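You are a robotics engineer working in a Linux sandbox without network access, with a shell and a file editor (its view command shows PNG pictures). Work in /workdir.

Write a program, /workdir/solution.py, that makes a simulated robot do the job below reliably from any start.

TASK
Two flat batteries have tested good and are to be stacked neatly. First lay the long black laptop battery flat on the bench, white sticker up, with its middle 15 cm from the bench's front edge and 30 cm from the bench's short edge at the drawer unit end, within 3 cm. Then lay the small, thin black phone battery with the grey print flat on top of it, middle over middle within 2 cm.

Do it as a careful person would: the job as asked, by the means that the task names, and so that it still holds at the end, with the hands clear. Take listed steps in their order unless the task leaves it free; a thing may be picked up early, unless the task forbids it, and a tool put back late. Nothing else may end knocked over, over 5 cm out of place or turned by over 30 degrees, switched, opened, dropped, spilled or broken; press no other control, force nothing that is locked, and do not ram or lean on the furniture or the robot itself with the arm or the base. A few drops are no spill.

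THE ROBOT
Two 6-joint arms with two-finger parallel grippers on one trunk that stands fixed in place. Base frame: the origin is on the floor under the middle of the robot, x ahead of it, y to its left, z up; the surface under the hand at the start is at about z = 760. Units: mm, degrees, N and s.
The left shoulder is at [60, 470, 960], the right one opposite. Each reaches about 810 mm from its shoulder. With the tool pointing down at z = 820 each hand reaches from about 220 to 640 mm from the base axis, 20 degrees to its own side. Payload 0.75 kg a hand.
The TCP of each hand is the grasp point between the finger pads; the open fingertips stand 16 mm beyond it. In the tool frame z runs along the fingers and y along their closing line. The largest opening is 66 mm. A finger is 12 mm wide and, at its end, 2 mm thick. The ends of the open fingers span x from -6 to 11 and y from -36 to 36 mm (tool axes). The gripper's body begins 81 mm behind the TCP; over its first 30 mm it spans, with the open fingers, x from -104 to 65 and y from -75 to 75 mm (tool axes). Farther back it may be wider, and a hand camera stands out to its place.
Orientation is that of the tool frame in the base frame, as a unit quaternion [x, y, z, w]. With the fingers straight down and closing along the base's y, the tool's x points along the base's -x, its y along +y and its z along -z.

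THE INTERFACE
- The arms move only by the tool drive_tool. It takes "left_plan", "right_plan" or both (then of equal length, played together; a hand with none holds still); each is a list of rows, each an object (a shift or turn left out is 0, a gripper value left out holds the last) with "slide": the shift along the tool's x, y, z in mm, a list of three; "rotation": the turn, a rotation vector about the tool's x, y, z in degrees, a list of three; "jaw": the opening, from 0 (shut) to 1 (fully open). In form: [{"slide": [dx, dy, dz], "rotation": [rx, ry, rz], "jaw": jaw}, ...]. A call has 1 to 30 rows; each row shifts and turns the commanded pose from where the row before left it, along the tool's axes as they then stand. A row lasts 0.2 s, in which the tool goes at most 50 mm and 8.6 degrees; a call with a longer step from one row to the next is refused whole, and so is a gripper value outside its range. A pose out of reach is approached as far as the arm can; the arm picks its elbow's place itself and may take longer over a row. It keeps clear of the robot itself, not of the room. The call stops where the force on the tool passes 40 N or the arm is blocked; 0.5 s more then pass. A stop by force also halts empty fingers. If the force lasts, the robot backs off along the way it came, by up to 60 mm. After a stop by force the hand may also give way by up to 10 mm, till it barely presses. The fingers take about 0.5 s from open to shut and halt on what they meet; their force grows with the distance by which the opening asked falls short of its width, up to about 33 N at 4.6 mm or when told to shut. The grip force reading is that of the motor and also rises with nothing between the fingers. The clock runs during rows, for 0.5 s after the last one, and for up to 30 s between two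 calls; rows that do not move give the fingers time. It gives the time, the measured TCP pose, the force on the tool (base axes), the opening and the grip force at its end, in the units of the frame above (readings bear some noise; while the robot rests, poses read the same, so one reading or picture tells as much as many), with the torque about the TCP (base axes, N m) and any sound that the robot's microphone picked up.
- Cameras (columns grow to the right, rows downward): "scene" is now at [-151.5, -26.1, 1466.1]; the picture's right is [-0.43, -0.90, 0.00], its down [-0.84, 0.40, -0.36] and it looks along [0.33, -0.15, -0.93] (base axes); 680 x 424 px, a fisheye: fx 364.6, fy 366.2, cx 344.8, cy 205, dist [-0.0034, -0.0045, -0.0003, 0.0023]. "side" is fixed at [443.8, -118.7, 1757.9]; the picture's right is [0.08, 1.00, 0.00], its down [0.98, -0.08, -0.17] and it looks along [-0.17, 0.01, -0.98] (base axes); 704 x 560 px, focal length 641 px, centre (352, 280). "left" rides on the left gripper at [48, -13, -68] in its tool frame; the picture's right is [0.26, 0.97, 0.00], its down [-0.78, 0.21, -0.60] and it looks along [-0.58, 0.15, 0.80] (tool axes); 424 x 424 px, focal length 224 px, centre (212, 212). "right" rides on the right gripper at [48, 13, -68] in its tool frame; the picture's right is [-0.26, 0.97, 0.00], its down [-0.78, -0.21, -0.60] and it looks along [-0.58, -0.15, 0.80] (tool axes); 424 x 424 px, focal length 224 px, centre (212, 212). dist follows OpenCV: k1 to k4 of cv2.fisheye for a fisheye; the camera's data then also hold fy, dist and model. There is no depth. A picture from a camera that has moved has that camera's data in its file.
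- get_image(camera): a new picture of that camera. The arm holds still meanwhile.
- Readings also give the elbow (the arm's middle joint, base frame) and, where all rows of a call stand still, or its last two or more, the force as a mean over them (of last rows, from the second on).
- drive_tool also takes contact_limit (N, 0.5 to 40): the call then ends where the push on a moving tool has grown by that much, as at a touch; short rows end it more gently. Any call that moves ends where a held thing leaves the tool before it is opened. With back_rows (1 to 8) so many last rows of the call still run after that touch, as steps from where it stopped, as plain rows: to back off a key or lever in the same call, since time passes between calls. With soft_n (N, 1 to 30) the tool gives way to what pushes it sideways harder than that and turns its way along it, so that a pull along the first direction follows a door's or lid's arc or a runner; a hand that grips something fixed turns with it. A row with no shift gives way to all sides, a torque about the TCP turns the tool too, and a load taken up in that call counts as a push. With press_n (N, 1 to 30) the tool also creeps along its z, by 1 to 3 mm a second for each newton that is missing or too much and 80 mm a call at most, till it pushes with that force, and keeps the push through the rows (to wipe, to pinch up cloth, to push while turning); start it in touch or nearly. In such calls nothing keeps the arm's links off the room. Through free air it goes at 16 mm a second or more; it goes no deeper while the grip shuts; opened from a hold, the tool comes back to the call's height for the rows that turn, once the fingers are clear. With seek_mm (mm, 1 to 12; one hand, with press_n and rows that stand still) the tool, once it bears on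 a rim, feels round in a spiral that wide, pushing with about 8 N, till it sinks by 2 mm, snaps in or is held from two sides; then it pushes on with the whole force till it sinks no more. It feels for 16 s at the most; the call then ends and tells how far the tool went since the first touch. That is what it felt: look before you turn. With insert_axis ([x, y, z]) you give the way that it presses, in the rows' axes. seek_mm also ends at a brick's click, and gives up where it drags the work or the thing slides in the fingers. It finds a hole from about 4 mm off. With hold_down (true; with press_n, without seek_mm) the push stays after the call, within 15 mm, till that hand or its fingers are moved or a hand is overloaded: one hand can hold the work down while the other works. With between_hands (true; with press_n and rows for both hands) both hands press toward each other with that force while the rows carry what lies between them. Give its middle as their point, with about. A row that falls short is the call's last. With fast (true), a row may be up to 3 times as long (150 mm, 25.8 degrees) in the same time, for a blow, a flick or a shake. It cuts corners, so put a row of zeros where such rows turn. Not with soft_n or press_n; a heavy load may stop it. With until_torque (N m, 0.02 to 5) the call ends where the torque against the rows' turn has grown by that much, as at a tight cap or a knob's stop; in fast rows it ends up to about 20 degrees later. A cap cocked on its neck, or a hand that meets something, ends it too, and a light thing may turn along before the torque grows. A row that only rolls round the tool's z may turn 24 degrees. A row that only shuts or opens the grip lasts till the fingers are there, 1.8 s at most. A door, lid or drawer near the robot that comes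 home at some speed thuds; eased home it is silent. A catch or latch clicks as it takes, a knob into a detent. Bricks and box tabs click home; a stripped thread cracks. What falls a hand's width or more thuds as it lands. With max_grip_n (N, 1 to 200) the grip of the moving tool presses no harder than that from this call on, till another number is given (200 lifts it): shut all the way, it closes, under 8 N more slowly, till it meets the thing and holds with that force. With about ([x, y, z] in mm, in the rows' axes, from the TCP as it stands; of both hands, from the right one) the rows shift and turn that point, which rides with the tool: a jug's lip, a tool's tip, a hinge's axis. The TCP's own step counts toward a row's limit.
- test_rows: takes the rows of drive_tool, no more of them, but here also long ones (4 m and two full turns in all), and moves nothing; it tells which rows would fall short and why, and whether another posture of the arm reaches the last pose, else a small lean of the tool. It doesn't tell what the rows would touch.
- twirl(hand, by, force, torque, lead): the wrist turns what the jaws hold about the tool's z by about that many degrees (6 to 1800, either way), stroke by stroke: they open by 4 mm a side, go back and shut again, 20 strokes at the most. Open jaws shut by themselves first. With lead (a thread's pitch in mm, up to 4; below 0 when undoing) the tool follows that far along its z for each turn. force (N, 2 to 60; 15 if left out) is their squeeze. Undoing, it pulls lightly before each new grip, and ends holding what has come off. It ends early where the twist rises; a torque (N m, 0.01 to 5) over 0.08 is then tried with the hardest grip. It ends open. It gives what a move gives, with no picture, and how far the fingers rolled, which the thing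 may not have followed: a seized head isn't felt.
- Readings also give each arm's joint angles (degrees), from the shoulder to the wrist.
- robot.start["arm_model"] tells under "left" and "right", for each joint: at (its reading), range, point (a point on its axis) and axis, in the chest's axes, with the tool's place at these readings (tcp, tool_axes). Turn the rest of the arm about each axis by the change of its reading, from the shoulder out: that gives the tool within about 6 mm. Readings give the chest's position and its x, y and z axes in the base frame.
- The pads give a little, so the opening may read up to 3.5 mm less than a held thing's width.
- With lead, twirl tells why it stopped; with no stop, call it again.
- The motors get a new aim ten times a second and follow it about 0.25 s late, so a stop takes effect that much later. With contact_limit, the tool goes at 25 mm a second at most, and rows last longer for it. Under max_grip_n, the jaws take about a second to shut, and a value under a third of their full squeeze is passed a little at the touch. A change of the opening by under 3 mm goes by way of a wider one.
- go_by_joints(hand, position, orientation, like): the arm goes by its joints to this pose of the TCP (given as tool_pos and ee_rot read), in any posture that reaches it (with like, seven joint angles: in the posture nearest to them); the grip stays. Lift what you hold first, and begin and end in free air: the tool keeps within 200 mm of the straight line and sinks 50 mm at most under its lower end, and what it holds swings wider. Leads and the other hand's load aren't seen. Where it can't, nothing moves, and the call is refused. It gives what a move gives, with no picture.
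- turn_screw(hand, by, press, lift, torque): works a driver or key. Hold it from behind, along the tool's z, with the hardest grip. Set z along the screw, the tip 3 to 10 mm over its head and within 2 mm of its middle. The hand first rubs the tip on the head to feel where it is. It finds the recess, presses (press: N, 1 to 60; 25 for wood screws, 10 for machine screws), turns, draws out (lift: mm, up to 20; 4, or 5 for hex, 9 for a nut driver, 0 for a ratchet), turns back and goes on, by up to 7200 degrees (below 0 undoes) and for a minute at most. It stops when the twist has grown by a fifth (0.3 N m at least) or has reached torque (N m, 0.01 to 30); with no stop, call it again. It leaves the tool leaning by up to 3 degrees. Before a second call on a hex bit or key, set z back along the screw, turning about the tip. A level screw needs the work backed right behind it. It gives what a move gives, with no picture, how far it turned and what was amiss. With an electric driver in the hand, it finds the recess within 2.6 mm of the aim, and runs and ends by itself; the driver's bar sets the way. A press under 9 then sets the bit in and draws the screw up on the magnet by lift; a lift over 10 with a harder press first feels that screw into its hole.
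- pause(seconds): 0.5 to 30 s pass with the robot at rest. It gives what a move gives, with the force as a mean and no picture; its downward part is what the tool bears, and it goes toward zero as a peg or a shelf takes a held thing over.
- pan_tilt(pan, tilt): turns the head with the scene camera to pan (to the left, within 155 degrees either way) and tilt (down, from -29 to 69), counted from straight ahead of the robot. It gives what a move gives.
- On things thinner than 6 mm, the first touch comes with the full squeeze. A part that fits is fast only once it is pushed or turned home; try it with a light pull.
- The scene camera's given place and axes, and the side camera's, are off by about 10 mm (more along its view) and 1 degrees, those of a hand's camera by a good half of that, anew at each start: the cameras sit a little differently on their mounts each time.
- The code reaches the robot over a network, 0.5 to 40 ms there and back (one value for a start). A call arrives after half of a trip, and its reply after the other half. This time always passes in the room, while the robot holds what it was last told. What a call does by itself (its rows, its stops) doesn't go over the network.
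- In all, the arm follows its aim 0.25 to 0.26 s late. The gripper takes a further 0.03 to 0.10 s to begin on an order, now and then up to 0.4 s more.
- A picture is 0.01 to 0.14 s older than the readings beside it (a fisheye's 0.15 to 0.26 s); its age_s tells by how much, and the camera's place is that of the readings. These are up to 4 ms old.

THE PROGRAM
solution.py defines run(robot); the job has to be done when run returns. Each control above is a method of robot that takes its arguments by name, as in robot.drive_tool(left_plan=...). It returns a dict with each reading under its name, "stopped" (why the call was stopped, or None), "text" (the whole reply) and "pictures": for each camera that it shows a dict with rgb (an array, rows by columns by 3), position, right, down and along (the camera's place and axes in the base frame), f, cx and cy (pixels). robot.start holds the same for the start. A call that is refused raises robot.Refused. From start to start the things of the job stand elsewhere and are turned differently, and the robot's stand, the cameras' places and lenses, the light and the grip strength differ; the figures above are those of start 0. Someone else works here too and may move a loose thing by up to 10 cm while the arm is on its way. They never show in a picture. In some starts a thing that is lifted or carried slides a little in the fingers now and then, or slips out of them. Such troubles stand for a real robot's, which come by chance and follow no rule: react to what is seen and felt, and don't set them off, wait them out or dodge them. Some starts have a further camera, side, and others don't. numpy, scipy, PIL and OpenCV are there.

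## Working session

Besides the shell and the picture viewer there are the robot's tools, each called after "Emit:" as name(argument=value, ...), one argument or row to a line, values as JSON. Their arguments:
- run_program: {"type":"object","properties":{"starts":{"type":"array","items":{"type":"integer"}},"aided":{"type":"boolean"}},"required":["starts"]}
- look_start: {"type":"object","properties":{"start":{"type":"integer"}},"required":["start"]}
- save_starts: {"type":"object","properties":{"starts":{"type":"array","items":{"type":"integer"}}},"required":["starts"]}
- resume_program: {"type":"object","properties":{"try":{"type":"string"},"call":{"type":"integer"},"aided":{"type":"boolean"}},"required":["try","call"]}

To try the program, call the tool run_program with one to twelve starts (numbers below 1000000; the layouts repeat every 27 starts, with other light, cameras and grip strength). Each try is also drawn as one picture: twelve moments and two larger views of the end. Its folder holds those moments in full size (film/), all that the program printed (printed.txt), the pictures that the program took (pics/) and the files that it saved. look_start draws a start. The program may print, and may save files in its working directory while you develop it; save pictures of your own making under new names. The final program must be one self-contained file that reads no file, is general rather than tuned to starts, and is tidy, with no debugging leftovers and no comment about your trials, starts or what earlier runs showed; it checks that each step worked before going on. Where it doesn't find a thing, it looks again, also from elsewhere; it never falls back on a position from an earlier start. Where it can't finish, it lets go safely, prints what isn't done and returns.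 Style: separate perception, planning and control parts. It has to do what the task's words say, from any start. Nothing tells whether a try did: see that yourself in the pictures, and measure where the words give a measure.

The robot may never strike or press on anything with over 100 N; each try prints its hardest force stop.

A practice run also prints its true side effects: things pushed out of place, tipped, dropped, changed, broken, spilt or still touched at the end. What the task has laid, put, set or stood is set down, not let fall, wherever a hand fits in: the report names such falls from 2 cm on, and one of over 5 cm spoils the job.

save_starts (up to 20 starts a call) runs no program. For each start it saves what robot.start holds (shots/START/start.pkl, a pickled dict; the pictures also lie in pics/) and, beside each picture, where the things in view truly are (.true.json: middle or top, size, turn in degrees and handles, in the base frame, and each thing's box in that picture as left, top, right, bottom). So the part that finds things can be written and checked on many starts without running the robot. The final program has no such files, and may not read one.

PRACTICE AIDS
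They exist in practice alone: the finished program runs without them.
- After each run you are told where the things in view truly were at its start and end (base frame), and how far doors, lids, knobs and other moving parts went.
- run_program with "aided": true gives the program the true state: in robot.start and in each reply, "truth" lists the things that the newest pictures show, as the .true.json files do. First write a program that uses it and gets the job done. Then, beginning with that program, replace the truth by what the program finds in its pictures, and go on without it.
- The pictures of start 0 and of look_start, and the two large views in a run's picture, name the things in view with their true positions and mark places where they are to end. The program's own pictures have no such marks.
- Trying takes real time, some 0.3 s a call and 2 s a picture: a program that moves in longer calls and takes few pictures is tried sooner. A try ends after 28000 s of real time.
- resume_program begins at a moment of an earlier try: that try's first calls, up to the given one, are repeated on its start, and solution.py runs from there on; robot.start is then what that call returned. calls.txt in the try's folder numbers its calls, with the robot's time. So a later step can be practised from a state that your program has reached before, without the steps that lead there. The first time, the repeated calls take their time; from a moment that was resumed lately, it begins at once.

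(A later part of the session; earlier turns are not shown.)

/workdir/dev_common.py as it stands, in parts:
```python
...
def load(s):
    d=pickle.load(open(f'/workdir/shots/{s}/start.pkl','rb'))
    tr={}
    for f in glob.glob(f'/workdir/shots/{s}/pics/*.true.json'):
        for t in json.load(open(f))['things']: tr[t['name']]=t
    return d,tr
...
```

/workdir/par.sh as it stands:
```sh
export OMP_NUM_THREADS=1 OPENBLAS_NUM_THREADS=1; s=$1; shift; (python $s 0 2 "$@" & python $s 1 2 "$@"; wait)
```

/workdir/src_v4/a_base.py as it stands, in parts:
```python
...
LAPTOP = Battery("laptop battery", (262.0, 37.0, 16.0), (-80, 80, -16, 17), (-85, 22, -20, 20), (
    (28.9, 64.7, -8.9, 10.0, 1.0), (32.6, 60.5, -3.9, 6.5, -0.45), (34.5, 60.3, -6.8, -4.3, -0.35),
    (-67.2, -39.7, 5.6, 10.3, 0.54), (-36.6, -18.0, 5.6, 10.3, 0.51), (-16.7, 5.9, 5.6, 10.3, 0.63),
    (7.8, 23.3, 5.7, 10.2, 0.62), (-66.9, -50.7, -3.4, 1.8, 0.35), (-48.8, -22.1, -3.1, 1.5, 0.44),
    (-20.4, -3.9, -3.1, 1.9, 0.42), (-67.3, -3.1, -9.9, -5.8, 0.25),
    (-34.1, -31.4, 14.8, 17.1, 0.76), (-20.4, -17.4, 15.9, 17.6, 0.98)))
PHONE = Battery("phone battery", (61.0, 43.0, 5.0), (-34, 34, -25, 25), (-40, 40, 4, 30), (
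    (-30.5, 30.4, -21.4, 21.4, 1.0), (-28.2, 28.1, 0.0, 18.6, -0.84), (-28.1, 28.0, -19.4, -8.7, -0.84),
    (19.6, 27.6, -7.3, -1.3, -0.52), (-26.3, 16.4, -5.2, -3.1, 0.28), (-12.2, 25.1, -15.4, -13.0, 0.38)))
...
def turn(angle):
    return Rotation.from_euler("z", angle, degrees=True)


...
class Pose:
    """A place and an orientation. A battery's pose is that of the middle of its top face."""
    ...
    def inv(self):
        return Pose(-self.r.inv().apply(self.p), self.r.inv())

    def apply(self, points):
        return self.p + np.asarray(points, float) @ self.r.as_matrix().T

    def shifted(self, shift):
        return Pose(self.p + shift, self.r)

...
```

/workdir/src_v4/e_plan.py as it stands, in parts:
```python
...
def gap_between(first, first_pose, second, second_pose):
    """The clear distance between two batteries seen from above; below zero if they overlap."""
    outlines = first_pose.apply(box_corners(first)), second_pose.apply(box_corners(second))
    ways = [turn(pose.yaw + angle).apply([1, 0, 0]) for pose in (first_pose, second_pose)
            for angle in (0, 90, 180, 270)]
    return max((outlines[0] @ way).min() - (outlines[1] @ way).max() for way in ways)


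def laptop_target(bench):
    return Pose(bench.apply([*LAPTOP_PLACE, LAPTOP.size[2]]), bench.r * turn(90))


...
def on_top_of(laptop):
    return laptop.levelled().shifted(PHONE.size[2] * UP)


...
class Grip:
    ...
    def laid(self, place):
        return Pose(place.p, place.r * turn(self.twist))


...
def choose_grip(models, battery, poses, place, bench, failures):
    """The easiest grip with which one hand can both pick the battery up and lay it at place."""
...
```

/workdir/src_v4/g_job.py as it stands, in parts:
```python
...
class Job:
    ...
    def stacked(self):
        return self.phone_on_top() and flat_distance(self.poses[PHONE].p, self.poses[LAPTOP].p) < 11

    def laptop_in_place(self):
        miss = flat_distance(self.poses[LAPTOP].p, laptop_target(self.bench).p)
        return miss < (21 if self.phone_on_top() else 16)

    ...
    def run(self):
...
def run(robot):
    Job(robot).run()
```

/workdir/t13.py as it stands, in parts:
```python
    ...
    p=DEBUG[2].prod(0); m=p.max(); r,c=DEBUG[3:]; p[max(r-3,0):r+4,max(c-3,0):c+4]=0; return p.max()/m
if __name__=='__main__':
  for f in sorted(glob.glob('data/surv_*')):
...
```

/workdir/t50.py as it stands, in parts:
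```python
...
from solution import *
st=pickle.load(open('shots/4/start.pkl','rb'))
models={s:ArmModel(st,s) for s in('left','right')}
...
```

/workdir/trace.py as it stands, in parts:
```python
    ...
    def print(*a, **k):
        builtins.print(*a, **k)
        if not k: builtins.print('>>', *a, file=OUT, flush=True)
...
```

Emit:
run_program(
  starts=[4012,4013,4014,4015,4016,4017,4018,4019,4020,4021,4022,4023],
)

```text
start 4012: the program ran to its end; ended at 354 s after 205 calls; force stops 0; side effects: none; picture: runs/027_start4012/film.png
truly, at the start (base frame, mm): laptop battery middle [553.0, -192.0, 768.0], turned -135.0 degrees; bench end top [537.0, -99.0, 760.0], turned -135.0 degrees; phone battery middle [631.0, 165.0, 762.0], turned 59.0 degrees; print key middle [514.0, -429.0, 831.0], slid to -0.0 (shut 0.0, open 2.0); label printer middle [561.0, -436.0, 802.0], turned -135.0 degrees; second network plug middle [677.0, 16.0, 765.0], turned -135.0 degrees; red test probe middle [675.0, -201.0, 765.0], turned -138.0 degrees; first network plug middle [705.0, 45.0, 765.0], turned -135.0 degrees; black test probe middle [690.0, -223.0, 765.0], turned -138.0 degrees
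truly, at the end (base frame, mm): laptop battery middle [517.0, -45.0, 768.0], turned -137.0 degrees; bench end top [537.0, -99.0, 760.0], turned -135.0 degrees; phone battery middle [516.0, -50.0, 778.0], turned 44.0 degrees
truly, parts that move: print key slides from 0 (shut) to 2 (open) mm: -0 at the start, -0 to -0 on the way, -0 at the end; computer power button slides from 0 (shut) to 2 (open) mm: -0 at the start, -0 to -0 on the way, -0 at the end; meter dial turns from -60 (shut) to 60 (open) degrees: -60 at the start, -60 to -60 on the way, -60 at the end; top drawer slides from 0 (shut) to 400 (open) mm: 0 at the start, 0 to 0 on the way, 0 at the end; cable test key slides from 0 (shut) to 2 (open) mm: -0 at the start, -0 to -0 on the way, -0 at the end; mouse main button slides from 0 (shut) to 1 (open) mm: -0 at the start, -0 to -0 on the way, -0 at the end; laptop lid turns from 0 (shut) to 130 (open) degrees: -0 at the start, -0 to -0 on the way, -0 at the end; mouse menu button slides from 0 (shut) to 1 (open) mm: -0 at the start, -0 to -0 on the way, -0 at the end
Setback: the phone battery was not where it had been seen.
Done: the laptop battery lies 148 mm from the front edge and 302 mm from the short edge, with the phone battery 5 mm off its middle.

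start 4013: the program ran to its end; ended at 298 s after 179 calls; force stops 0; side effects: none; picture: runs/027_start4013/film.png
truly, at the start (base frame, mm): laptop battery middle [557.0, -197.0, 768.0], turned -135.0 degrees; bench end top [537.0, -99.0, 760.0], turned -135.0 degrees; phone battery middle [609.0, 124.0, 762.0], turned -158.0 degrees; print key middle [514.0, -429.0, 831.0], slid to -0.0 (shut 0.0, open 2.0); label printer middle [561.0, -436.0, 802.0], turned -135.0 degrees; red test probe middle [675.0, -201.0, 765.0], turned -138.0 degrees; black test probe middle [690.0, -223.0, 765.0], turned -138.0 degrees
truly, at the end (base frame, mm): laptop battery middle [517.0, -51.0, 768.0], turned -137.0 degrees; bench end top [537.0, -99.0, 760.0], turned -135.0 degrees; phone battery middle [518.0, -53.0, 778.0], turned 135.0 degrees; print key middle [514.0, -429.0, 831.0], slid to -0.0 (shut 0.0, open 2.0)
truly, parts that move: print key slides from 0 (shut) to 2 (open) mm: -0 at the start, -0 to -0 on the way, -0 at the end; computer power button slides from 0 (shut) to 2 (open) mm: -0 at the start, -0 to -0 on the way, -0 at the end; meter dial turns from -60 (shut) to 60 (open) degrees: -60 at the start, -60 to -60 on the way, -60 at the end; top drawer slides from 0 (shut) to 400 (open) mm: 0 at the start, 0 to 0 on the way, 0 at the end; cable test key slides from 0 (shut) to 2 (open) mm: -0 at the start, -0 to -0 on the way, -0 at the end; second network plug latch slides from 0 (shut) to 1 (open) mm: -0 at the start, -0 to -0 on the way, -0 at the end; first network plug latch slides from 0 (shut) to 1 (open) mm: -0 at the start, -0 to -0 on the way, -0 at the end; mouse main button slides from 0 (shut) to 1 (open) mm: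 -0 at the start, -0 to -0 on the way, -0 at the end
Setback: the laptop battery slipped out of the fingers.
Setback: the laptop battery was not where it had been seen.
Done: the laptop battery lies 150 mm from the front edge and 298 mm from the short edge, with the phone battery 3 mm off its middle.

start 4014: the program ran to its end; ended at 215 s after 127 calls; force stops 0; side effects: none; picture: runs/027_start4014/film.png
truly, at the start (base frame, mm): laptop battery middle [461.0, -88.0, 768.0], turned -90.0 degrees; bench end top [400.0, -40.0, 760.0], turned -90.0 degrees; phone battery middle [309.0, 157.0, 762.0], turned 73.0 degrees; second network plug middle [417.0, 140.0, 765.0], turned -90.0 degrees; first network plug middle [417.0, 180.0, 765.0], turned -90.0 degrees; blue patch lead middle [477.0, 123.0, 763.0]; blue memory bundle middle [506.0, 261.0, 785.0], turned -114.0 degrees; red test probe middle [569.0, -15.0, 765.0], turned -93.0 degrees; black banana plug middle [596.0, 93.0, 795.0], turned -166.0 degrees; meter dial middle [604.0, 138.0, 800.0], turned to -60.0 degrees (shut -60.0, open 60.0); green memory bundle middle [520.0, 285.0, 770.0], turned -126.0 degrees; cable test key middle [562.0, 256.0, 785.0], slid to -0.0 (shut 0.0, open 2.0); red test lead middle [588.0, 204.0, 788.0]; clear memory tray middle [523.0, 283.0, 768.0], turned -126.0 degrees; black test probe middle [595.0, -20.0, 765.0], turned -93.0 degrees; multimeter middle [602.0, 144.0, 778.0], turned -166.0 degrees
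truly, at the end (base frame, mm): laptop battery middle [354.0, -25.0, 768.0], turned -93.0 degrees; bench end top [400.0, -40.0, 760.0], turned -90.0 degrees; phone battery middle [355.0, -27.0, 778.0], turned 88.0 degrees; monitor panel middle [747.0, 507.0, 950.0], turned to -0.0 degrees (shut 0.0, open 15.0)
truly, parts that move: meter dial turns from -60 (shut) to 60 (open) degrees: -60 at the start, -60 to -60 on the way, -60 at the end; cable test key slides from 0 (shut) to 2 (open) mm: -0 at the start, -0 to -0 on the way, -0 at the end; print key slides from 0 (shut) to 2 (open) mm: -0 at the start, -0 to -0 on the way, -0 at the end; monitor panel turns from 0 (shut) to 15 (open) degrees: -0 at the start, -0 to -0 on the way, -0 at the end; computer power button slides from 0 (shut) to 2 (open) mm: -0 at the start, -0 to -0 on the way, -0 at the end; first network plug latch slides from 0 (shut) to 1 (open) mm: -0 at the start, -0 to -0 on the way, -0 at the end; second network plug latch slides from 0 (shut) to 1 (open) mm: -0 at the start, -0 to -0 on the way, -0 at the end
Done: the laptop battery lies 150 mm from the front edge and 290 mm from the short edge, with the phone battery 2 mm off its middle.

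start 4015: the program ran to its end; ended at 217 s after 128 calls; force stops 0; side effects: none; picture: runs/027_start4015/film.png
truly, at the start (base frame, mm): laptop battery middle [553.0, -181.0, 768.0], turned -135.0 degrees; bench end top [537.0, -99.0, 760.0], turned -135.0 degrees; phone battery middle [637.0, 114.0, 762.0], turned 28.0 degrees; print key middle [514.0, -429.0, 831.0], slid to -0.0 (shut 0.0, open 2.0); second network plug middle [677.0, 16.0, 765.0], turned -135.0 degrees; first network plug middle [705.0, 45.0, 765.0], turned -135.0 degrees; label printer middle [561.0, -436.0, 802.0], turned -135.0 degrees; red test probe middle [675.0, -201.0, 765.0], turned -138.0 degrees
truly, at the end (base frame, mm): laptop battery middle [521.0, -49.0, 768.0], turned -134.0 degrees; bench end top [537.0, -99.0, 760.0], turned -135.0 degrees; phone battery middle [523.0, -52.0, 778.0], turned 47.0 degrees; print key middle [514.0, -429.0, 831.0], slid to -0.0 (shut 0.0, open 2.0)
truly, parts that move: print key slides from 0 (shut) to 2 (open) mm: -0 at the start, -0 to -0 on the way, -0 at the end; computer power button slides from 0 (shut) to 2 (open) mm: -0 at the start, -0 to -0 on the way, -0 at the end; meter dial turns from -60 (shut) to 60 (open) degrees: -60 at the start, -60 to -60 on the way, -60 at the end; top drawer slides from 0 (shut) to 400 (open) mm: 0 at the start, 0 to 0 on the way, 0 at the end; cable test key slides from 0 (shut) to 2 (open) mm: -0 at the start, -0 to -0 on the way, -0 at the end; mouse main button slides from 0 (shut) to 1 (open) mm: -0 at the start, -0 to -0 on the way, -0 at the end
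Done: the laptop battery lies 150 mm from the front edge and 300 mm from the short edge, with the phone battery 4 mm off its middle.

start 4016: the program ran to its end; ended at 2095 s after 1485 calls; force stops 0; side effects: none; picture: runs/027_start4016/film.png
truly, at the start (base frame, mm): laptop battery middle [552.0, -196.0, 768.0], turned -135.0 degrees; bench end top [537.0, -99.0, 760.0], turned -135.0 degrees; phone battery middle [612.0, 143.0, 762.0], turned -178.0 degrees; print key middle [514.0, -429.0, 831.0], slid to -0.0 (shut 0.0, open 2.0); label printer middle [561.0, -436.0, 802.0], turned -135.0 degrees; red test probe middle [675.0, -201.0, 765.0], turned -138.0 degrees; black test probe middle [690.0, -223.0, 765.0], turned -138.0 degrees; computer power button middle [667.0, -434.0, 796.0], slid to -0.0 (shut 0.0, open 2.0); blue patch lead middle [707.0, -38.0, 763.0]; second network plug middle [677.0, 16.0, 765.0], turned -135.0 degrees; black test lead middle [752.0, -203.0, 774.0]
truly, at the end (base frame, mm): laptop battery middle [484.0, -86.0, 768.0], turned -132.0 degrees; bench end top [537.0, -99.0, 760.0], turned -135.0 degrees; phone battery middle [643.0, 87.0, 762.0], turned -173.0 degrees; print key middle [514.0, -429.0, 831.0], slid to -0.0 (shut 0.0, open 2.0)
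truly, parts that move: print key slides from 0 (shut) to 2 (open) mm: -0 at the start, -0 to -0 on the way, -0 at the end; computer power button slides from 0 (shut) to 2 (open) mm: -0 at the start, -0 to -0 on the way, -0 at the end; meter dial turns from -60 (shut) to 60 (open) degrees: -60 at the start, -60 to -60 on the way, -60 at the end; top drawer slides from 0 (shut) to 400 (open) mm: 0 at the start, 0 to 0 on the way, 0 at the end; cable test key slides from 0 (shut) to 2 (open) mm: -0 at the start, -0 to -0 on the way, -0 at the end; mouse main button slides from 0 (shut) to 1 (open) mm: -0 at the start, -0 to -0 on the way, -0 at the end; second network plug latch slides from 0 (shut) to 1 (open) mm: -0 at the start, -0 to -0 on the way, -0 at the end; mouse menu button slides from 0 (shut) to 1 (open) mm: -0 at the start, -0 to -0 on the way, -0 at the end
Setback: the phone battery was not where it had been seen.
Not done: the laptop battery is not at its place, so the stack is not made there.

start 4017: the program ran to its end; ended at 411 s after 240 calls; force stops 0; side effects: none; picture: runs/027_start4017/film.png
truly, at the start (base frame, mm): laptop battery middle [563.0, -174.0, 768.0], turned -135.0 degrees; bench end top [537.0, -99.0, 760.0], turned -135.0 degrees; phone battery middle [630.0, 110.0, 762.0], turned 1.0 degrees; print key middle [514.0, -429.0, 831.0], slid to -0.0 (shut 0.0, open 2.0); label printer middle [561.0, -436.0, 802.0], turned -135.0 degrees; red test probe middle [675.0, -201.0, 765.0], turned -138.0 degrees; black test probe middle [690.0, -223.0, 765.0], turned -138.0 degrees; computer power button middle [667.0, -434.0, 796.0], slid to -0.0 (shut 0.0, open 2.0)
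truly, at the end (base frame, mm): laptop battery middle [520.0, -51.0, 768.0], turned -136.0 degrees; bench end top [537.0, -99.0, 760.0], turned -135.0 degrees; phone battery middle [519.0, -55.0, 778.0], turned -45.0 degrees; print key middle [514.0, -429.0, 831.0], slid to -0.0 (shut 0.0, open 2.0)
truly, parts that move: print key slides from 0 (shut) to 2 (open) mm: -0 at the start, -0 to -0 on the way, -0 at the end; computer power button slides from 0 (shut) to 2 (open) mm: -0 at the start, -0 to -0 on the way, -0 at the end; meter dial turns from -60 (shut) to 60 (open) degrees: -60 at the start, -60 to -60 on the way, -60 at the end; top drawer slides from 0 (shut) to 400 (open) mm: 0 at the start, 0 to 0 on the way, 0 at the end; cable test key slides from 0 (shut) to 2 (open) mm: -0 at the start, -0 to -0 on the way, -0 at the end; second network plug latch slides from 0 (shut) to 1 (open) mm: -0 at the start, -0 to -0 on the way, -0 at the end; first network plug latch slides from 0 (shut) to 1 (open) mm: -0 at the start, -0 to -0 on the way, -0 at the end; mouse main button slides from 0 (shut) to 1 (open) mm: -0 at the start, -0 to -0 on the way, -0 at the end
Setback: the phone battery slipped out of the fingers.
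Setback: the phone battery has been moved.
Setback: the phone battery slipped out of the fingers.
Done: the laptop battery lies 152 mm from the front edge and 298 mm from the short edge, with the phone battery 4 mm off its middle.

start 4018: the program ran to its end; ended at 203 s after 126 calls; force stops 0; side effects: none; picture: runs/027_start4018/film.png
truly, at the start (base frame, mm): laptop battery middle [578.0, -192.0, 768.0], turned -135.0 degrees; bench end top [537.0, -99.0, 760.0], turned -135.0 degrees; phone battery middle [626.0, 113.0, 762.0], turned -33.0 degrees; print key middle [514.0, -429.0, 831.0], slid to -0.0 (shut 0.0, open 2.0); label printer middle [561.0, -436.0, 802.0], turned -135.0 degrees; red test probe middle [675.0, -201.0, 765.0], turned -138.0 degrees; black test probe middle [690.0, -223.0, 765.0], turned -138.0 degrees; computer power button middle [667.0, -434.0, 796.0], slid to -0.0 (shut 0.0, open 2.0); second network plug middle [677.0, 16.0, 765.0], turned -135.0 degrees
truly, at the end (base frame, mm): laptop battery middle [517.0, -54.0, 768.0], turned -135.0 degrees; bench end top [537.0, -99.0, 760.0], turned -135.0 degrees; phone battery middle [518.0, -57.0, 778.0], turned -44.0 degrees; print key middle [514.0, -429.0, 831.0], slid to -0.0 (shut 0.0, open 2.0)
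truly, parts that move: print key slides from 0 (shut) to 2 (open) mm: -0 at the start, -0 to -0 on the way, -0 at the end; computer power button slides from 0 (shut) to 2 (open) mm: -0 at the start, -0 to -0 on the way, -0 at the end; meter dial turns from -60 (shut) to 60 (open) degrees: -60 at the start, -60 to -60 on the way, -60 at the end; top drawer slides from 0 (shut) to 400 (open) mm: 0 at the start, 0 to 0 on the way, 0 at the end; cable test key slides from 0 (shut) to 2 (open) mm: -0 at the start, -0 to -0 on the way, -0 at the end; mouse main button slides from 0 (shut) to 1 (open) mm: -0 at the start, -0 to -0 on the way, -0 at the end
Done: the laptop battery lies 152 mm from the front edge and 292 mm from the short edge, with the phone battery 4 mm off its middle.

start 4019: the program ran to its end; ended at 478 s after 273 calls; force stops 0; side effects: none; picture: runs/027_start4019/film.png
truly, at the start (base frame, mm): laptop battery middle [576.0, -199.0, 768.0], turned -135.0 degrees; bench end top [537.0, -99.0, 760.0], turned -135.0 degrees; phone battery middle [632.0, 126.0, 762.0], turned 41.0 degrees; print key middle [514.0, -429.0, 831.0], slid to -0.0 (shut 0.0, open 2.0); label printer middle [561.0, -436.0, 802.0], turned -135.0 degrees; red test probe middle [675.0, -201.0, 765.0], turned -138.0 degrees; second network plug middle [677.0, 16.0, 765.0], turned -135.0 degrees; black test probe middle [690.0, -223.0, 765.0], turned -138.0 degrees; computer power button middle [667.0, -434.0, 796.0], slid to -0.0 (shut 0.0, open 2.0); first network plug middle [705.0, 45.0, 765.0], turned -135.0 degrees
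truly, at the end (base frame, mm): laptop battery middle [525.0, -48.0, 768.0], turned -137.0 degrees; bench end top [537.0, -99.0, 760.0], turned -135.0 degrees; phone battery middle [525.0, -46.0, 778.0], turned 44.0 degrees; print key middle [514.0, -429.0, 831.0], slid to -0.0 (shut 0.0, open 2.0)
truly, parts that move: print key slides from 0 (shut) to 2 (open) mm: -0 at the start, -0 to -0 on the way, -0 at the end; computer power button slides from 0 (shut) to 2 (open) mm: -0 at the start, -0 to -0 on the way, -0 at the end; meter dial turns from -60 (shut) to 60 (open) degrees: -60 at the start, -60 to -60 on the way, -60 at the end; top drawer slides from 0 (shut) to 400 (open) mm: 0 at the start, 0 to 0 on the way, 0 at the end; second network plug latch slides from 0 (shut) to 1 (open) mm: -0 at the start, -0 to -0 on the way, -0 at the end; cable test key slides from 0 (shut) to 2 (open) mm: -0 at the start, -0 to -0 on the way, -0 at the end; mouse main button slides from 0 (shut) to 1 (open) mm: -0 at the start, -0 to -0 on the way, -0 at the end; mouse menu button slides from 0 (shut) to 1 (open) mm: -0 at the start, -0 to -0 on the way, -0 at the end
Setback: the laptop battery slipped out of the fingers.
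Setback: the laptop battery was not where it had been seen.
Done: the laptop battery lies 155 mm from the front edge and 303 mm from the short edge, with the phone battery 3 mm off its middle.

start 4020: the program ran to its end; ended at 385 s after 238 calls; force stops 0; side effects: none; picture: runs/027_start4020/film.png
truly, at the start (base frame, mm): laptop battery middle [472.0, -189.0, 768.0], turned -90.0 degrees; bench end top [400.0, -140.0, 760.0], turned -90.0 degrees; phone battery middle [291.0, 114.0, 762.0], turned 97.0 degrees; first network plug latch middle [409.0, 80.0, 770.0], slid to -0.0 (shut 0.0, open 1.0); first network plug middle [417.0, 80.0, 765.0], turned -90.0 degrees; blue memory bundle middle [506.0, 162.0, 785.0], turned -114.0 degrees; second network plug latch middle [409.0, 40.0, 770.0], slid to -0.0 (shut 0.0, open 1.0); second network plug middle [417.0, 40.0, 765.0], turned -90.0 degrees; green memory bundle middle [520.0, 185.0, 770.0], turned -126.0 degrees; blue patch lead middle [477.0, 23.0, 763.0]; clear memory tray middle [522.0, 183.0, 768.0], turned -126.0 degrees; cable test key middle [562.0, 156.0, 785.0], slid to -0.0 (shut 0.0, open 2.0); red test lead middle [587.0, 104.0, 788.0]; computer mouse middle [499.0, 272.0, 774.0], turned -102.0 degrees; print key middle [617.0, -390.0, 831.0], slid to -0.0 (shut 0.0, open 2.0); cable tester middle [586.0, 163.0, 772.0], turned -136.0 degrees
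truly, at the end (base frame, mm): laptop battery middle [351.0, -119.0, 768.0], turned -91.0 degrees; bench end top [400.0, -140.0, 760.0], turned -90.0 degrees; phone battery middle [351.0, -120.0, 778.0], turned 90.0 degrees; monitor panel middle [746.0, 407.0, 950.0], turned to -0.0 degrees (shut 0.0, open 15.0); ashtray collar middle [670.0, 439.0, 847.0], turned -102.0 degrees; print key middle [617.0, -390.0, 831.0], slid to -0.0 (shut 0.0, open 2.0)
truly, parts that move: first network plug latch slides from 0 (shut) to 1 (open) mm: -0 at the start, -0 to -0 on the way, -0 at the end; second network plug latch slides from 0 (shut) to 1 (open) mm: -0 at the start, -0 to -0 on the way, -0 at the end; cable test key slides from 0 (shut) to 2 (open) mm: -0 at the start, -0 to -0 on the way, -0 at the end; print key slides from 0 (shut) to 2 (open) mm: -0 at the start, -0 to -0 on the way, -0 at the end; computer power button slides from 0 (shut) to 2 (open) mm: -0 at the start, -0 to -0 on the way, -0 at the end; monitor panel turns from 0 (shut) to 15 (open) degrees: -0 at the start, -0 to -0 on the way, -0 at the end; meter dial turns from -60 (shut) to 60 (open) degrees: -60 at the start, -60 to -60 on the way, -60 at the end; mouse main button slides from 0 (shut) to 1 (open) mm: -0 at the start, -0 to -0 on the way, -0 at the end
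Setback: the laptop battery was not where it had been seen.
Setback: the laptop battery slipped out of the fingers.
Setback: the laptop battery slipped out of the fingers.
Done: the laptop battery lies 150 mm from the front edge and 300 mm from the short edge, with the phone battery 1 mm off its middle.

start 4021: the program ran to its end; ended at 207 s after 124 calls; force stops 0; side effects: none; picture: runs/027_start4021/film.png
truly, at the start (base frame, mm): laptop battery middle [547.0, -186.0, 768.0], turned -135.0 degrees; bench end top [537.0, -99.0, 760.0], turned -135.0 degrees; phone battery middle [630.0, 101.0, 762.0], turned -157.0 degrees; print key middle [514.0, -429.0, 831.0], slid to -0.0 (shut 0.0, open 2.0); second network plug middle [677.0, 16.0, 765.0], turned -135.0 degrees; label printer middle [561.0, -436.0, 802.0], turned -135.0 degrees; first network plug middle [705.0, 45.0, 765.0], turned -135.0 degrees; red test probe middle [675.0, -201.0, 765.0], turned -138.0 degrees; black test probe middle [690.0, -223.0, 765.0], turned -138.0 degrees; blue patch lead middle [707.0, -38.0, 763.0]; black test lead middle [752.0, -203.0, 774.0]; computer power button middle [667.0, -434.0, 796.0], slid to -0.0 (shut 0.0, open 2.0); black banana plug middle [771.0, -143.0, 795.0], turned 149.0 degrees
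truly, at the end (base frame, mm): laptop battery middle [511.0, -53.0, 768.0], turned -137.0 degrees; bench end top [537.0, -99.0, 760.0], turned -135.0 degrees; phone battery middle [511.0, -55.0, 778.0], turned -135.0 degrees; print key middle [514.0, -429.0, 831.0], slid to -0.0 (shut 0.0, open 2.0)
truly, parts that move: print key slides from 0 (shut) to 2 (open) mm: -0 at the start, -0 to -0 on the way, -0 at the end; computer power button slides from 0 (shut) to 2 (open) mm: -0 at the start, -0 to -0 on the way, -0 at the end; meter dial turns from -60 (shut) to 60 (open) degrees: -60 at the start, -60 to -60 on the way, -60 at the end; top drawer slides from 0 (shut) to 400 (open) mm: 0 at the start, 0 to 0 on the way, 0 at the end; cable test key slides from 0 (shut) to 2 (open) mm: -0 at the start, -0 to -0 on the way, -0 at the end; mouse main button slides from 0 (shut) to 1 (open) mm: -0 at the start, -0 to -0 on the way, -0 at the end; mouse menu button slides from 0 (shut) to 1 (open) mm: -0 at the start, -0 to -0 on the way, -0 at the end
Done: the laptop battery lies 145 mm from the front edge and 290 mm from the short edge, with the phone battery 2 mm off its middle.

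start 4022: the program ran to its end; ended at 210 s after 128 calls; force stops 0; side effects: none; picture: runs/027_start4022/film.png
truly, at the start (base frame, mm): laptop battery middle [569.0, -206.0, 768.0], turned -135.0 degrees; bench end top [537.0, -99.0, 760.0], turned -135.0 degrees; phone battery middle [608.0, 116.0, 762.0], turned -80.0 degrees; print key middle [514.0, -429.0, 831.0], slid to -0.0 (shut 0.0, open 2.0); label printer middle [561.0, -436.0, 802.0], turned -135.0 degrees; red test probe middle [675.0, -201.0, 765.0], turned -138.0 degrees; black test probe middle [690.0, -223.0, 765.0], turned -138.0 degrees; computer power button middle [667.0, -434.0, 796.0], slid to -0.0 (shut 0.0, open 2.0); black test lead middle [752.0, -203.0, 774.0]; black banana plug middle [771.0, -144.0, 795.0], turned 149.0 degrees; usb stick middle [752.0, -433.0, 832.0], turned -135.0 degrees; blue patch lead middle [707.0, -38.0, 763.0]; second network plug middle [677.0, 16.0, 765.0], turned -135.0 degrees; mini computer middle [764.0, -445.0, 789.0], turned -135.0 degrees; white tablet cable usb plug middle [809.0, -230.0, 764.0], turned -120.0 degrees; meter dial middle [808.0, -117.0, 800.0], turned to -60.0 degrees (shut -60.0, open 60.0)
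truly, at the end (base frame, mm): laptop battery middle [522.0, -49.0, 768.0], turned -137.0 degrees; bench end top [537.0, -99.0, 760.0], turned -135.0 degrees; phone battery middle [522.0, -52.0, 778.0], turned -136.0 degrees; print key middle [514.0, -429.0, 831.0], slid to -0.0 (shut 0.0, open 2.0)
truly, parts that move: print key slides from 0 (shut) to 2 (open) mm: -0 at the start, -0 to -0 on the way, -0 at the end; computer power button slides from 0 (shut) to 2 (open) mm: -0 at the start, -0 to -0 on the way, -0 at the end; meter dial turns from -60 (shut) to 60 (open) degrees: -60 at the start, -60 to -60 on the way, -60 at the end; top drawer slides from 0 (shut) to 400 (open) mm: 0 at the start, 0 to 0 on the way, 0 at the end; cable test key slides from 0 (shut) to 2 (open) mm: -0 at the start, -0 to -0 on the way, -0 at the end; second network plug latch slides from 0 (shut) to 1 (open) mm: -0 at the start, -0 to -0 on the way, -0 at the end; first network plug latch slides from 0 (shut) to 1 (open) mm: -0 at the start, -0 to -0 on the way, -0 at the end
Done: the laptop battery lies 152 mm from the front edge and 300 mm from the short edge, with the phone battery 4 mm off its middle.

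start 4023: the program ran to its end; ended at 271 s after 165 calls; force stops 0; side effects: none; picture: runs/027_start4023/film.png
truly, at the start (base frame, mm): laptop battery middle [469.0, -196.0, 768.0], turned -90.0 degrees; bench end top [400.0, -140.0, 760.0], turned -90.0 degrees; phone battery middle [284.0, 92.0, 762.0], turned 122.0 degrees; first network plug middle [417.0, 80.0, 765.0], turned -90.0 degrees; second network plug middle [417.0, 40.0, 765.0], turned -90.0 degrees; blue patch lead middle [477.0, 23.0, 763.0]; blue memory bundle middle [506.0, 161.0, 785.0], turned -114.0 degrees; green memory bundle middle [520.0, 185.0, 770.0], turned -126.0 degrees; clear memory tray middle [522.0, 183.0, 768.0], turned -126.0 degrees; cable test key middle [562.0, 156.0, 785.0], slid to -0.0 (shut 0.0, open 2.0); red test lead middle [588.0, 104.0, 788.0]; meter dial middle [604.0, 38.0, 800.0], turned to -60.0 degrees (shut -60.0, open 60.0); black banana plug middle [596.0, -7.0, 795.0], turned -166.0 degrees; multimeter middle [602.0, 44.0, 778.0], turned -166.0 degrees; computer mouse middle [499.0, 272.0, 774.0], turned -102.0 degrees; cable tester middle [586.0, 163.0, 772.0], turned -136.0 degrees
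truly, at the end (base frame, mm): laptop battery middle [353.0, -119.0, 768.0], turned -90.0 degrees; bench end top [400.0, -140.0, 760.0], turned -90.0 degrees; phone battery middle [354.0, -118.0, 778.0], turned 89.0 degrees; monitor panel middle [747.0, 407.0, 950.0], turned to -0.0 degrees (shut 0.0, open 15.0)
truly, parts that move: cable test key slides from 0 (shut) to 2 (open) mm: -0 at the start, -0 to -0 on the way, -0 at the end; meter dial turns from -60 (shut) to 60 (open) degrees: -60 at the start, -60 to -60 on the way, -60 at the end; print key slides from 0 (shut) to 2 (open) mm: -0 at the start, -0 to -0 on the way, -0 at the end; monitor panel turns from 0 (shut) to 15 (open) degrees: -0 at the start, -0 to -0 on the way, -0 at the end; computer power button slides from 0 (shut) to 2 (open) mm: -0 at the start, -0 to -0 on the way, -0 at the end; first network plug latch slides from 0 (shut) to 1 (open) mm: -0 at the start, -0 to -0 on the way, -0 at the end; mouse main button slides from 0 (shut) to 1 (open) mm: -0 at the start, -0 to -0 on the way, -0 at the end; mouse wheel turns from 0 (shut) to 360 (open) degrees: 0 at the start, 0 to 0 on the way, 0 at the end
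Setback: the laptop battery slipped out of the fingers.
Done: the laptop battery lies 152 mm from the front edge and 300 mm from the short edge, with the phone battery 2 mm off its middle.
```

View /workdir/runs/027_start4016/film.png

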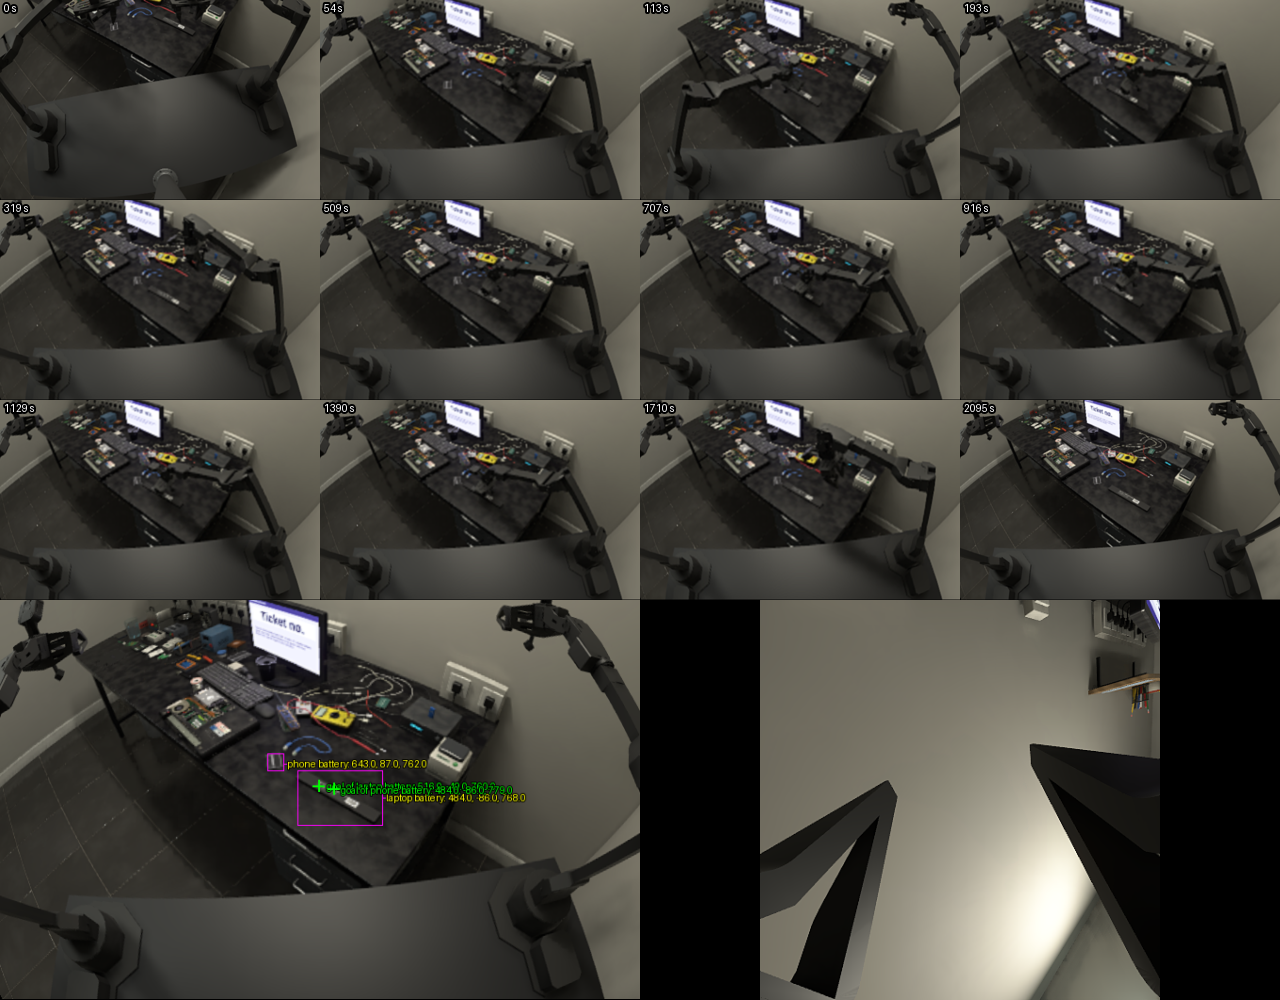

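```bash
cd /workdir; ls runs/027_start4016/pics | grep png | sed 's/.png//' | head -150 | tr '\n' ' '; cat mont.py
```

```text
000_left 000_right 000_scene 000_side 004_left 006_left 010_right 012_right 016_scene 019_right 021_right 023_right 025_right 030_right 034_right 036_right 038_right 041_right 054_right 070_right 072_right 075_right 077_right 083_left 085_left 091_left 093_left 095_left 098_left 1003_right 1005_right 1007_right 1009_right 1013_right 1015_right 1017_right 1020_right 1022_right 1030_right 1043_right 1045_right 1047_right 1049_right 1053_right 1055_right 1057_right 1059_right 1061_right 1066_right 1075_right 1077_right 1079_right 107_right 1081_right 1086_right 1088_right 1090_right 1092_right 1096_right 109_right 1103_right 1116_right 1118_right 111_right 1120_right 1122_right 1126_right 1128_right 1130_right 1132_right 1135_right 113_right 1140_right 1153_right 1155_right 1157_right 1159_right 1163_right 1165_right 1167_right 1169_right 1171_right 1178_right 118_right 1190_right 1192_right 1194_right 1196_right 1200_right 1203_right 1205_right 120_right 1210_right 1212_right 1217_right 122_right 1230_right 1232_right 1234_right 1236_right 1240_right 1242_right 1244_right 1246_right 1248_right 1256_right 125_right 1268_right 1271_right 1273_right 1275_right 1279_right 1281_right 1283_right 1287_right 128_right 1290_right 1295_right 1308_right 1310_right 1312_right 1314_right 1318_right 1320_right 1322_right 1324_right 1327_right 1336_right 133_right 1350_right 1352_right 1354_right 1356_right 1360_right 1362_right 1364_right 1366_right 1368_right 1373_right 1382_right 1384_right 1386_right 1388_right 1392_right 1394_right 1396_right 1398_right 1401_right 1409_right 1420_right import cv2, numpy as np, sys
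run,out,size,cols=sys.argv[1],sys.argv[2],int(sys.argv[3]),int(sys.argv[4])
ims=[]
for n in sys.argv[5:]:
    im=cv2.imread(f'runs/{run}/pics/{n[:3]}_'+{'L':'left','R':'right'}[n[3]]+'.png')
    im=cv2.resize(np.clip(im.astype(float)*1.4,0,255).astype(np.uint8),(size,size),interpolation=cv2.INTER_AREA); cv2.putText(im,n,(4,16),0,0.55,(0,255,255),1); ims.append(im)
while len(ims)%cols: ims.append(np.zeros_like(ims[0]))
cv2.imwrite(out,np.vstack([np.hstack(ims[i:i+cols]) for i in range(0,len(ims),cols)]))
```

```bash
cd /workdir; nproc; cat > logic.py <<'E'
"""Offline check of the decision logic with ideal moves."""
import pickle,sys,json,glob,importlib,multiprocessing as mp,collections,os
os.environ['OMP_NUM_THREADS']='1'
import numpy as np
S=importlib.import_module(sys.argv[1]); globals().update({k:v for k,v in vars(S).items() if not k.startswith('__')})
START=pickle.load(open('shots/4/start.pkl','rb'))
def layout(s):
    T={}
    for f in glob.glob(f'shots/{s}/pics/*.true.json'):
        d=json.load(open(f)); d=d if isinstance(d,list) else d.get('things',d)
        for t in d: T[t['name']]=t
    yaw=T['bench end']['yaw']+90
    bench=Pose(np.array(T['bench end']['top'])+turn(yaw).apply([-200,-280,0]),turn(yaw))
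    return bench,{b:Pose(np.r_[T[b.name]['centre'][:2],760+b.size[2]],turn(T[b.name]['yaw'])) for b in (LAPTOP,PHONE)}
class R:
    start=START
    class Refused(Exception): pass
class Sim(Job):
    def setup(s,bench,poses,rng,bias):
        s.tb,s.true,s.rng,s.bias,s.log=bench,dict(poses),rng,bias,[]
        for a in s.arms.values(): a.calibrate=a.rest=lambda:None
    def survey(s):
        s.bench=s.tb.shifted(s.bias+np.r_[s.rng.normal(0,1.5,2),0])
        s.poses.update({b:p.shifted(s.bias+np.r_[s.rng.normal(0,.7,2),0]) for b,p in s.true.items()})
    def transfer(s,b,place,grip=None,clearance=15):
        kind='fetch' if grip else 'part' if clearance<10 else b.name[:6]
        grip=grip or choose_grip(s.models,b,s.poses,place,s.bench,[])
        s.log.append(kind)
        new=grip.laid(place).shifted(-s.bias+np.r_[s.rng.normal(0,2,2),0])
        if kind in('fetch','part'):
            o=PHONE if b is LAPTOP else LAPTOP; a=s.true[b]
            if min(gap_between(b,Pose(a.p+(new.p-a.p)*t,a.r),o,s.true[o]) for t in np.linspace(.2,1,5))<0: s.log.append('BUMP')
        s.true[b]=new
    def stack(s):
        g=choose_grip(s.models,PHONE,s.poses,on_top_of(s.poses[LAPTOP]),s.bench,[]); s.log.append('stack'); s.true[PHONE]=g.laid(on_top_of(s.true[LAPTOP]))
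    def report(s,m): s.ok=m and s.laptop_in_place() and s.stacked()
S.print=lambda *a:None
def case(i):
    rng=np.random.default_rng(i); s=int(rng.integers(27)); bench,P=layout(s)
    kind=['laptop0','phone','phone','laptop1','slip','phone0'][i%6]
    for _ in range(100):
        Q=dict(P); a=rng.uniform(0,360); d=turn(a).apply([rng.uniform(30,100),0,0]); r=turn(rng.uniform(-15,15))
        if kind not in('laptop0','phone0'):
            t=laptop_target(bench); Q[LAPTOP]=Pose(t.p+np.r_[rng.normal(0,4,2),0],P[LAPTOP].r)
        b=LAPTOP if kind.startswith('laptop') else PHONE
        if kind=='slip': Q[PHONE]=Pose(Q[LAPTOP].apply([rng.uniform(-170,60),rng.uniform(-75,75),-11]),turn(a))
        else: Q[b]=Pose(Q[b].p+d,Q[b].r*r)
        uv=bench.inv().apply(Q[b].p)
        if gap_between(LAPTOP,Q[LAPTOP],PHONE,Q[PHONE])>1 and uv[0]>35 and uv[1]>(135 if b is LAPTOP else 40): break
    if i<0 or i==0:
        s=20; bench,P=layout(s); kind='4016'; Q={LAPTOP:Pose(np.array([517,-49,776.]),turn(-135)),PHONE:Pose(np.array([643,87,765.]),turn(-173))}
    j=Sim(R()); j.ROUNDS=12; j.setup(bench,Q,rng,np.r_[rng.normal(0,5),rng.normal(-3,7),0] if i else np.array([0,-12.,0])); j.run()
    return i,s,kind,bool(j.ok),j.log,{b.name[:6]:(np.round(p.p[:2]).tolist(),round(p.yaw)) for b,p in Q.items()},round(gap_between(LAPTOP,Q[LAPTOP],PHONE,Q[PHONE]))
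if __name__=='__main__':
    ids=range(int(sys.argv[2]),int(sys.argv[3])) if len(sys.argv)==4 else map(int,sys.argv[2:])
    with mp.Pool() as p: res=p.map(case,ids,1)
    print(collections.Counter((r[2],r[3]) for r in res))
    for k,n in collections.Counter(' '.join(r[4]) for r in res if r[3]).most_common(): print(n,k)
    for r in res:
        if not r[3] or 'BUMP' in r[4]: print(r)
E
time python logic.py final_v4 0 8
```

```text
2
Counter({('phone', True): 2, ('4016', False): 1, ('laptop1', True): 1, ('slip', True): 1, ('phone0', True): 1, ('laptop0', True): 1, ('phone', False): 1})
3 stack
2 laptop stack
1 phone  laptop stack
(0, 20, '4016', False, ['part', 'laptop', 'part', 'laptop', 'part', 'laptop', 'part', 'laptop', 'part', 'laptop', 'part'], {'laptop': ([517.0, -49.0], -135), 'phone ': ([643.0, 87.0], -173)}, 17)
(7, 25, 'phone', False, [], {'laptop': ([514.0, -53.0], -135), 'phone ': ([697.0, 50.0], -165)}, 51)
real	0m3.926s
user	0m5.911s
sys	0m0.211s
```

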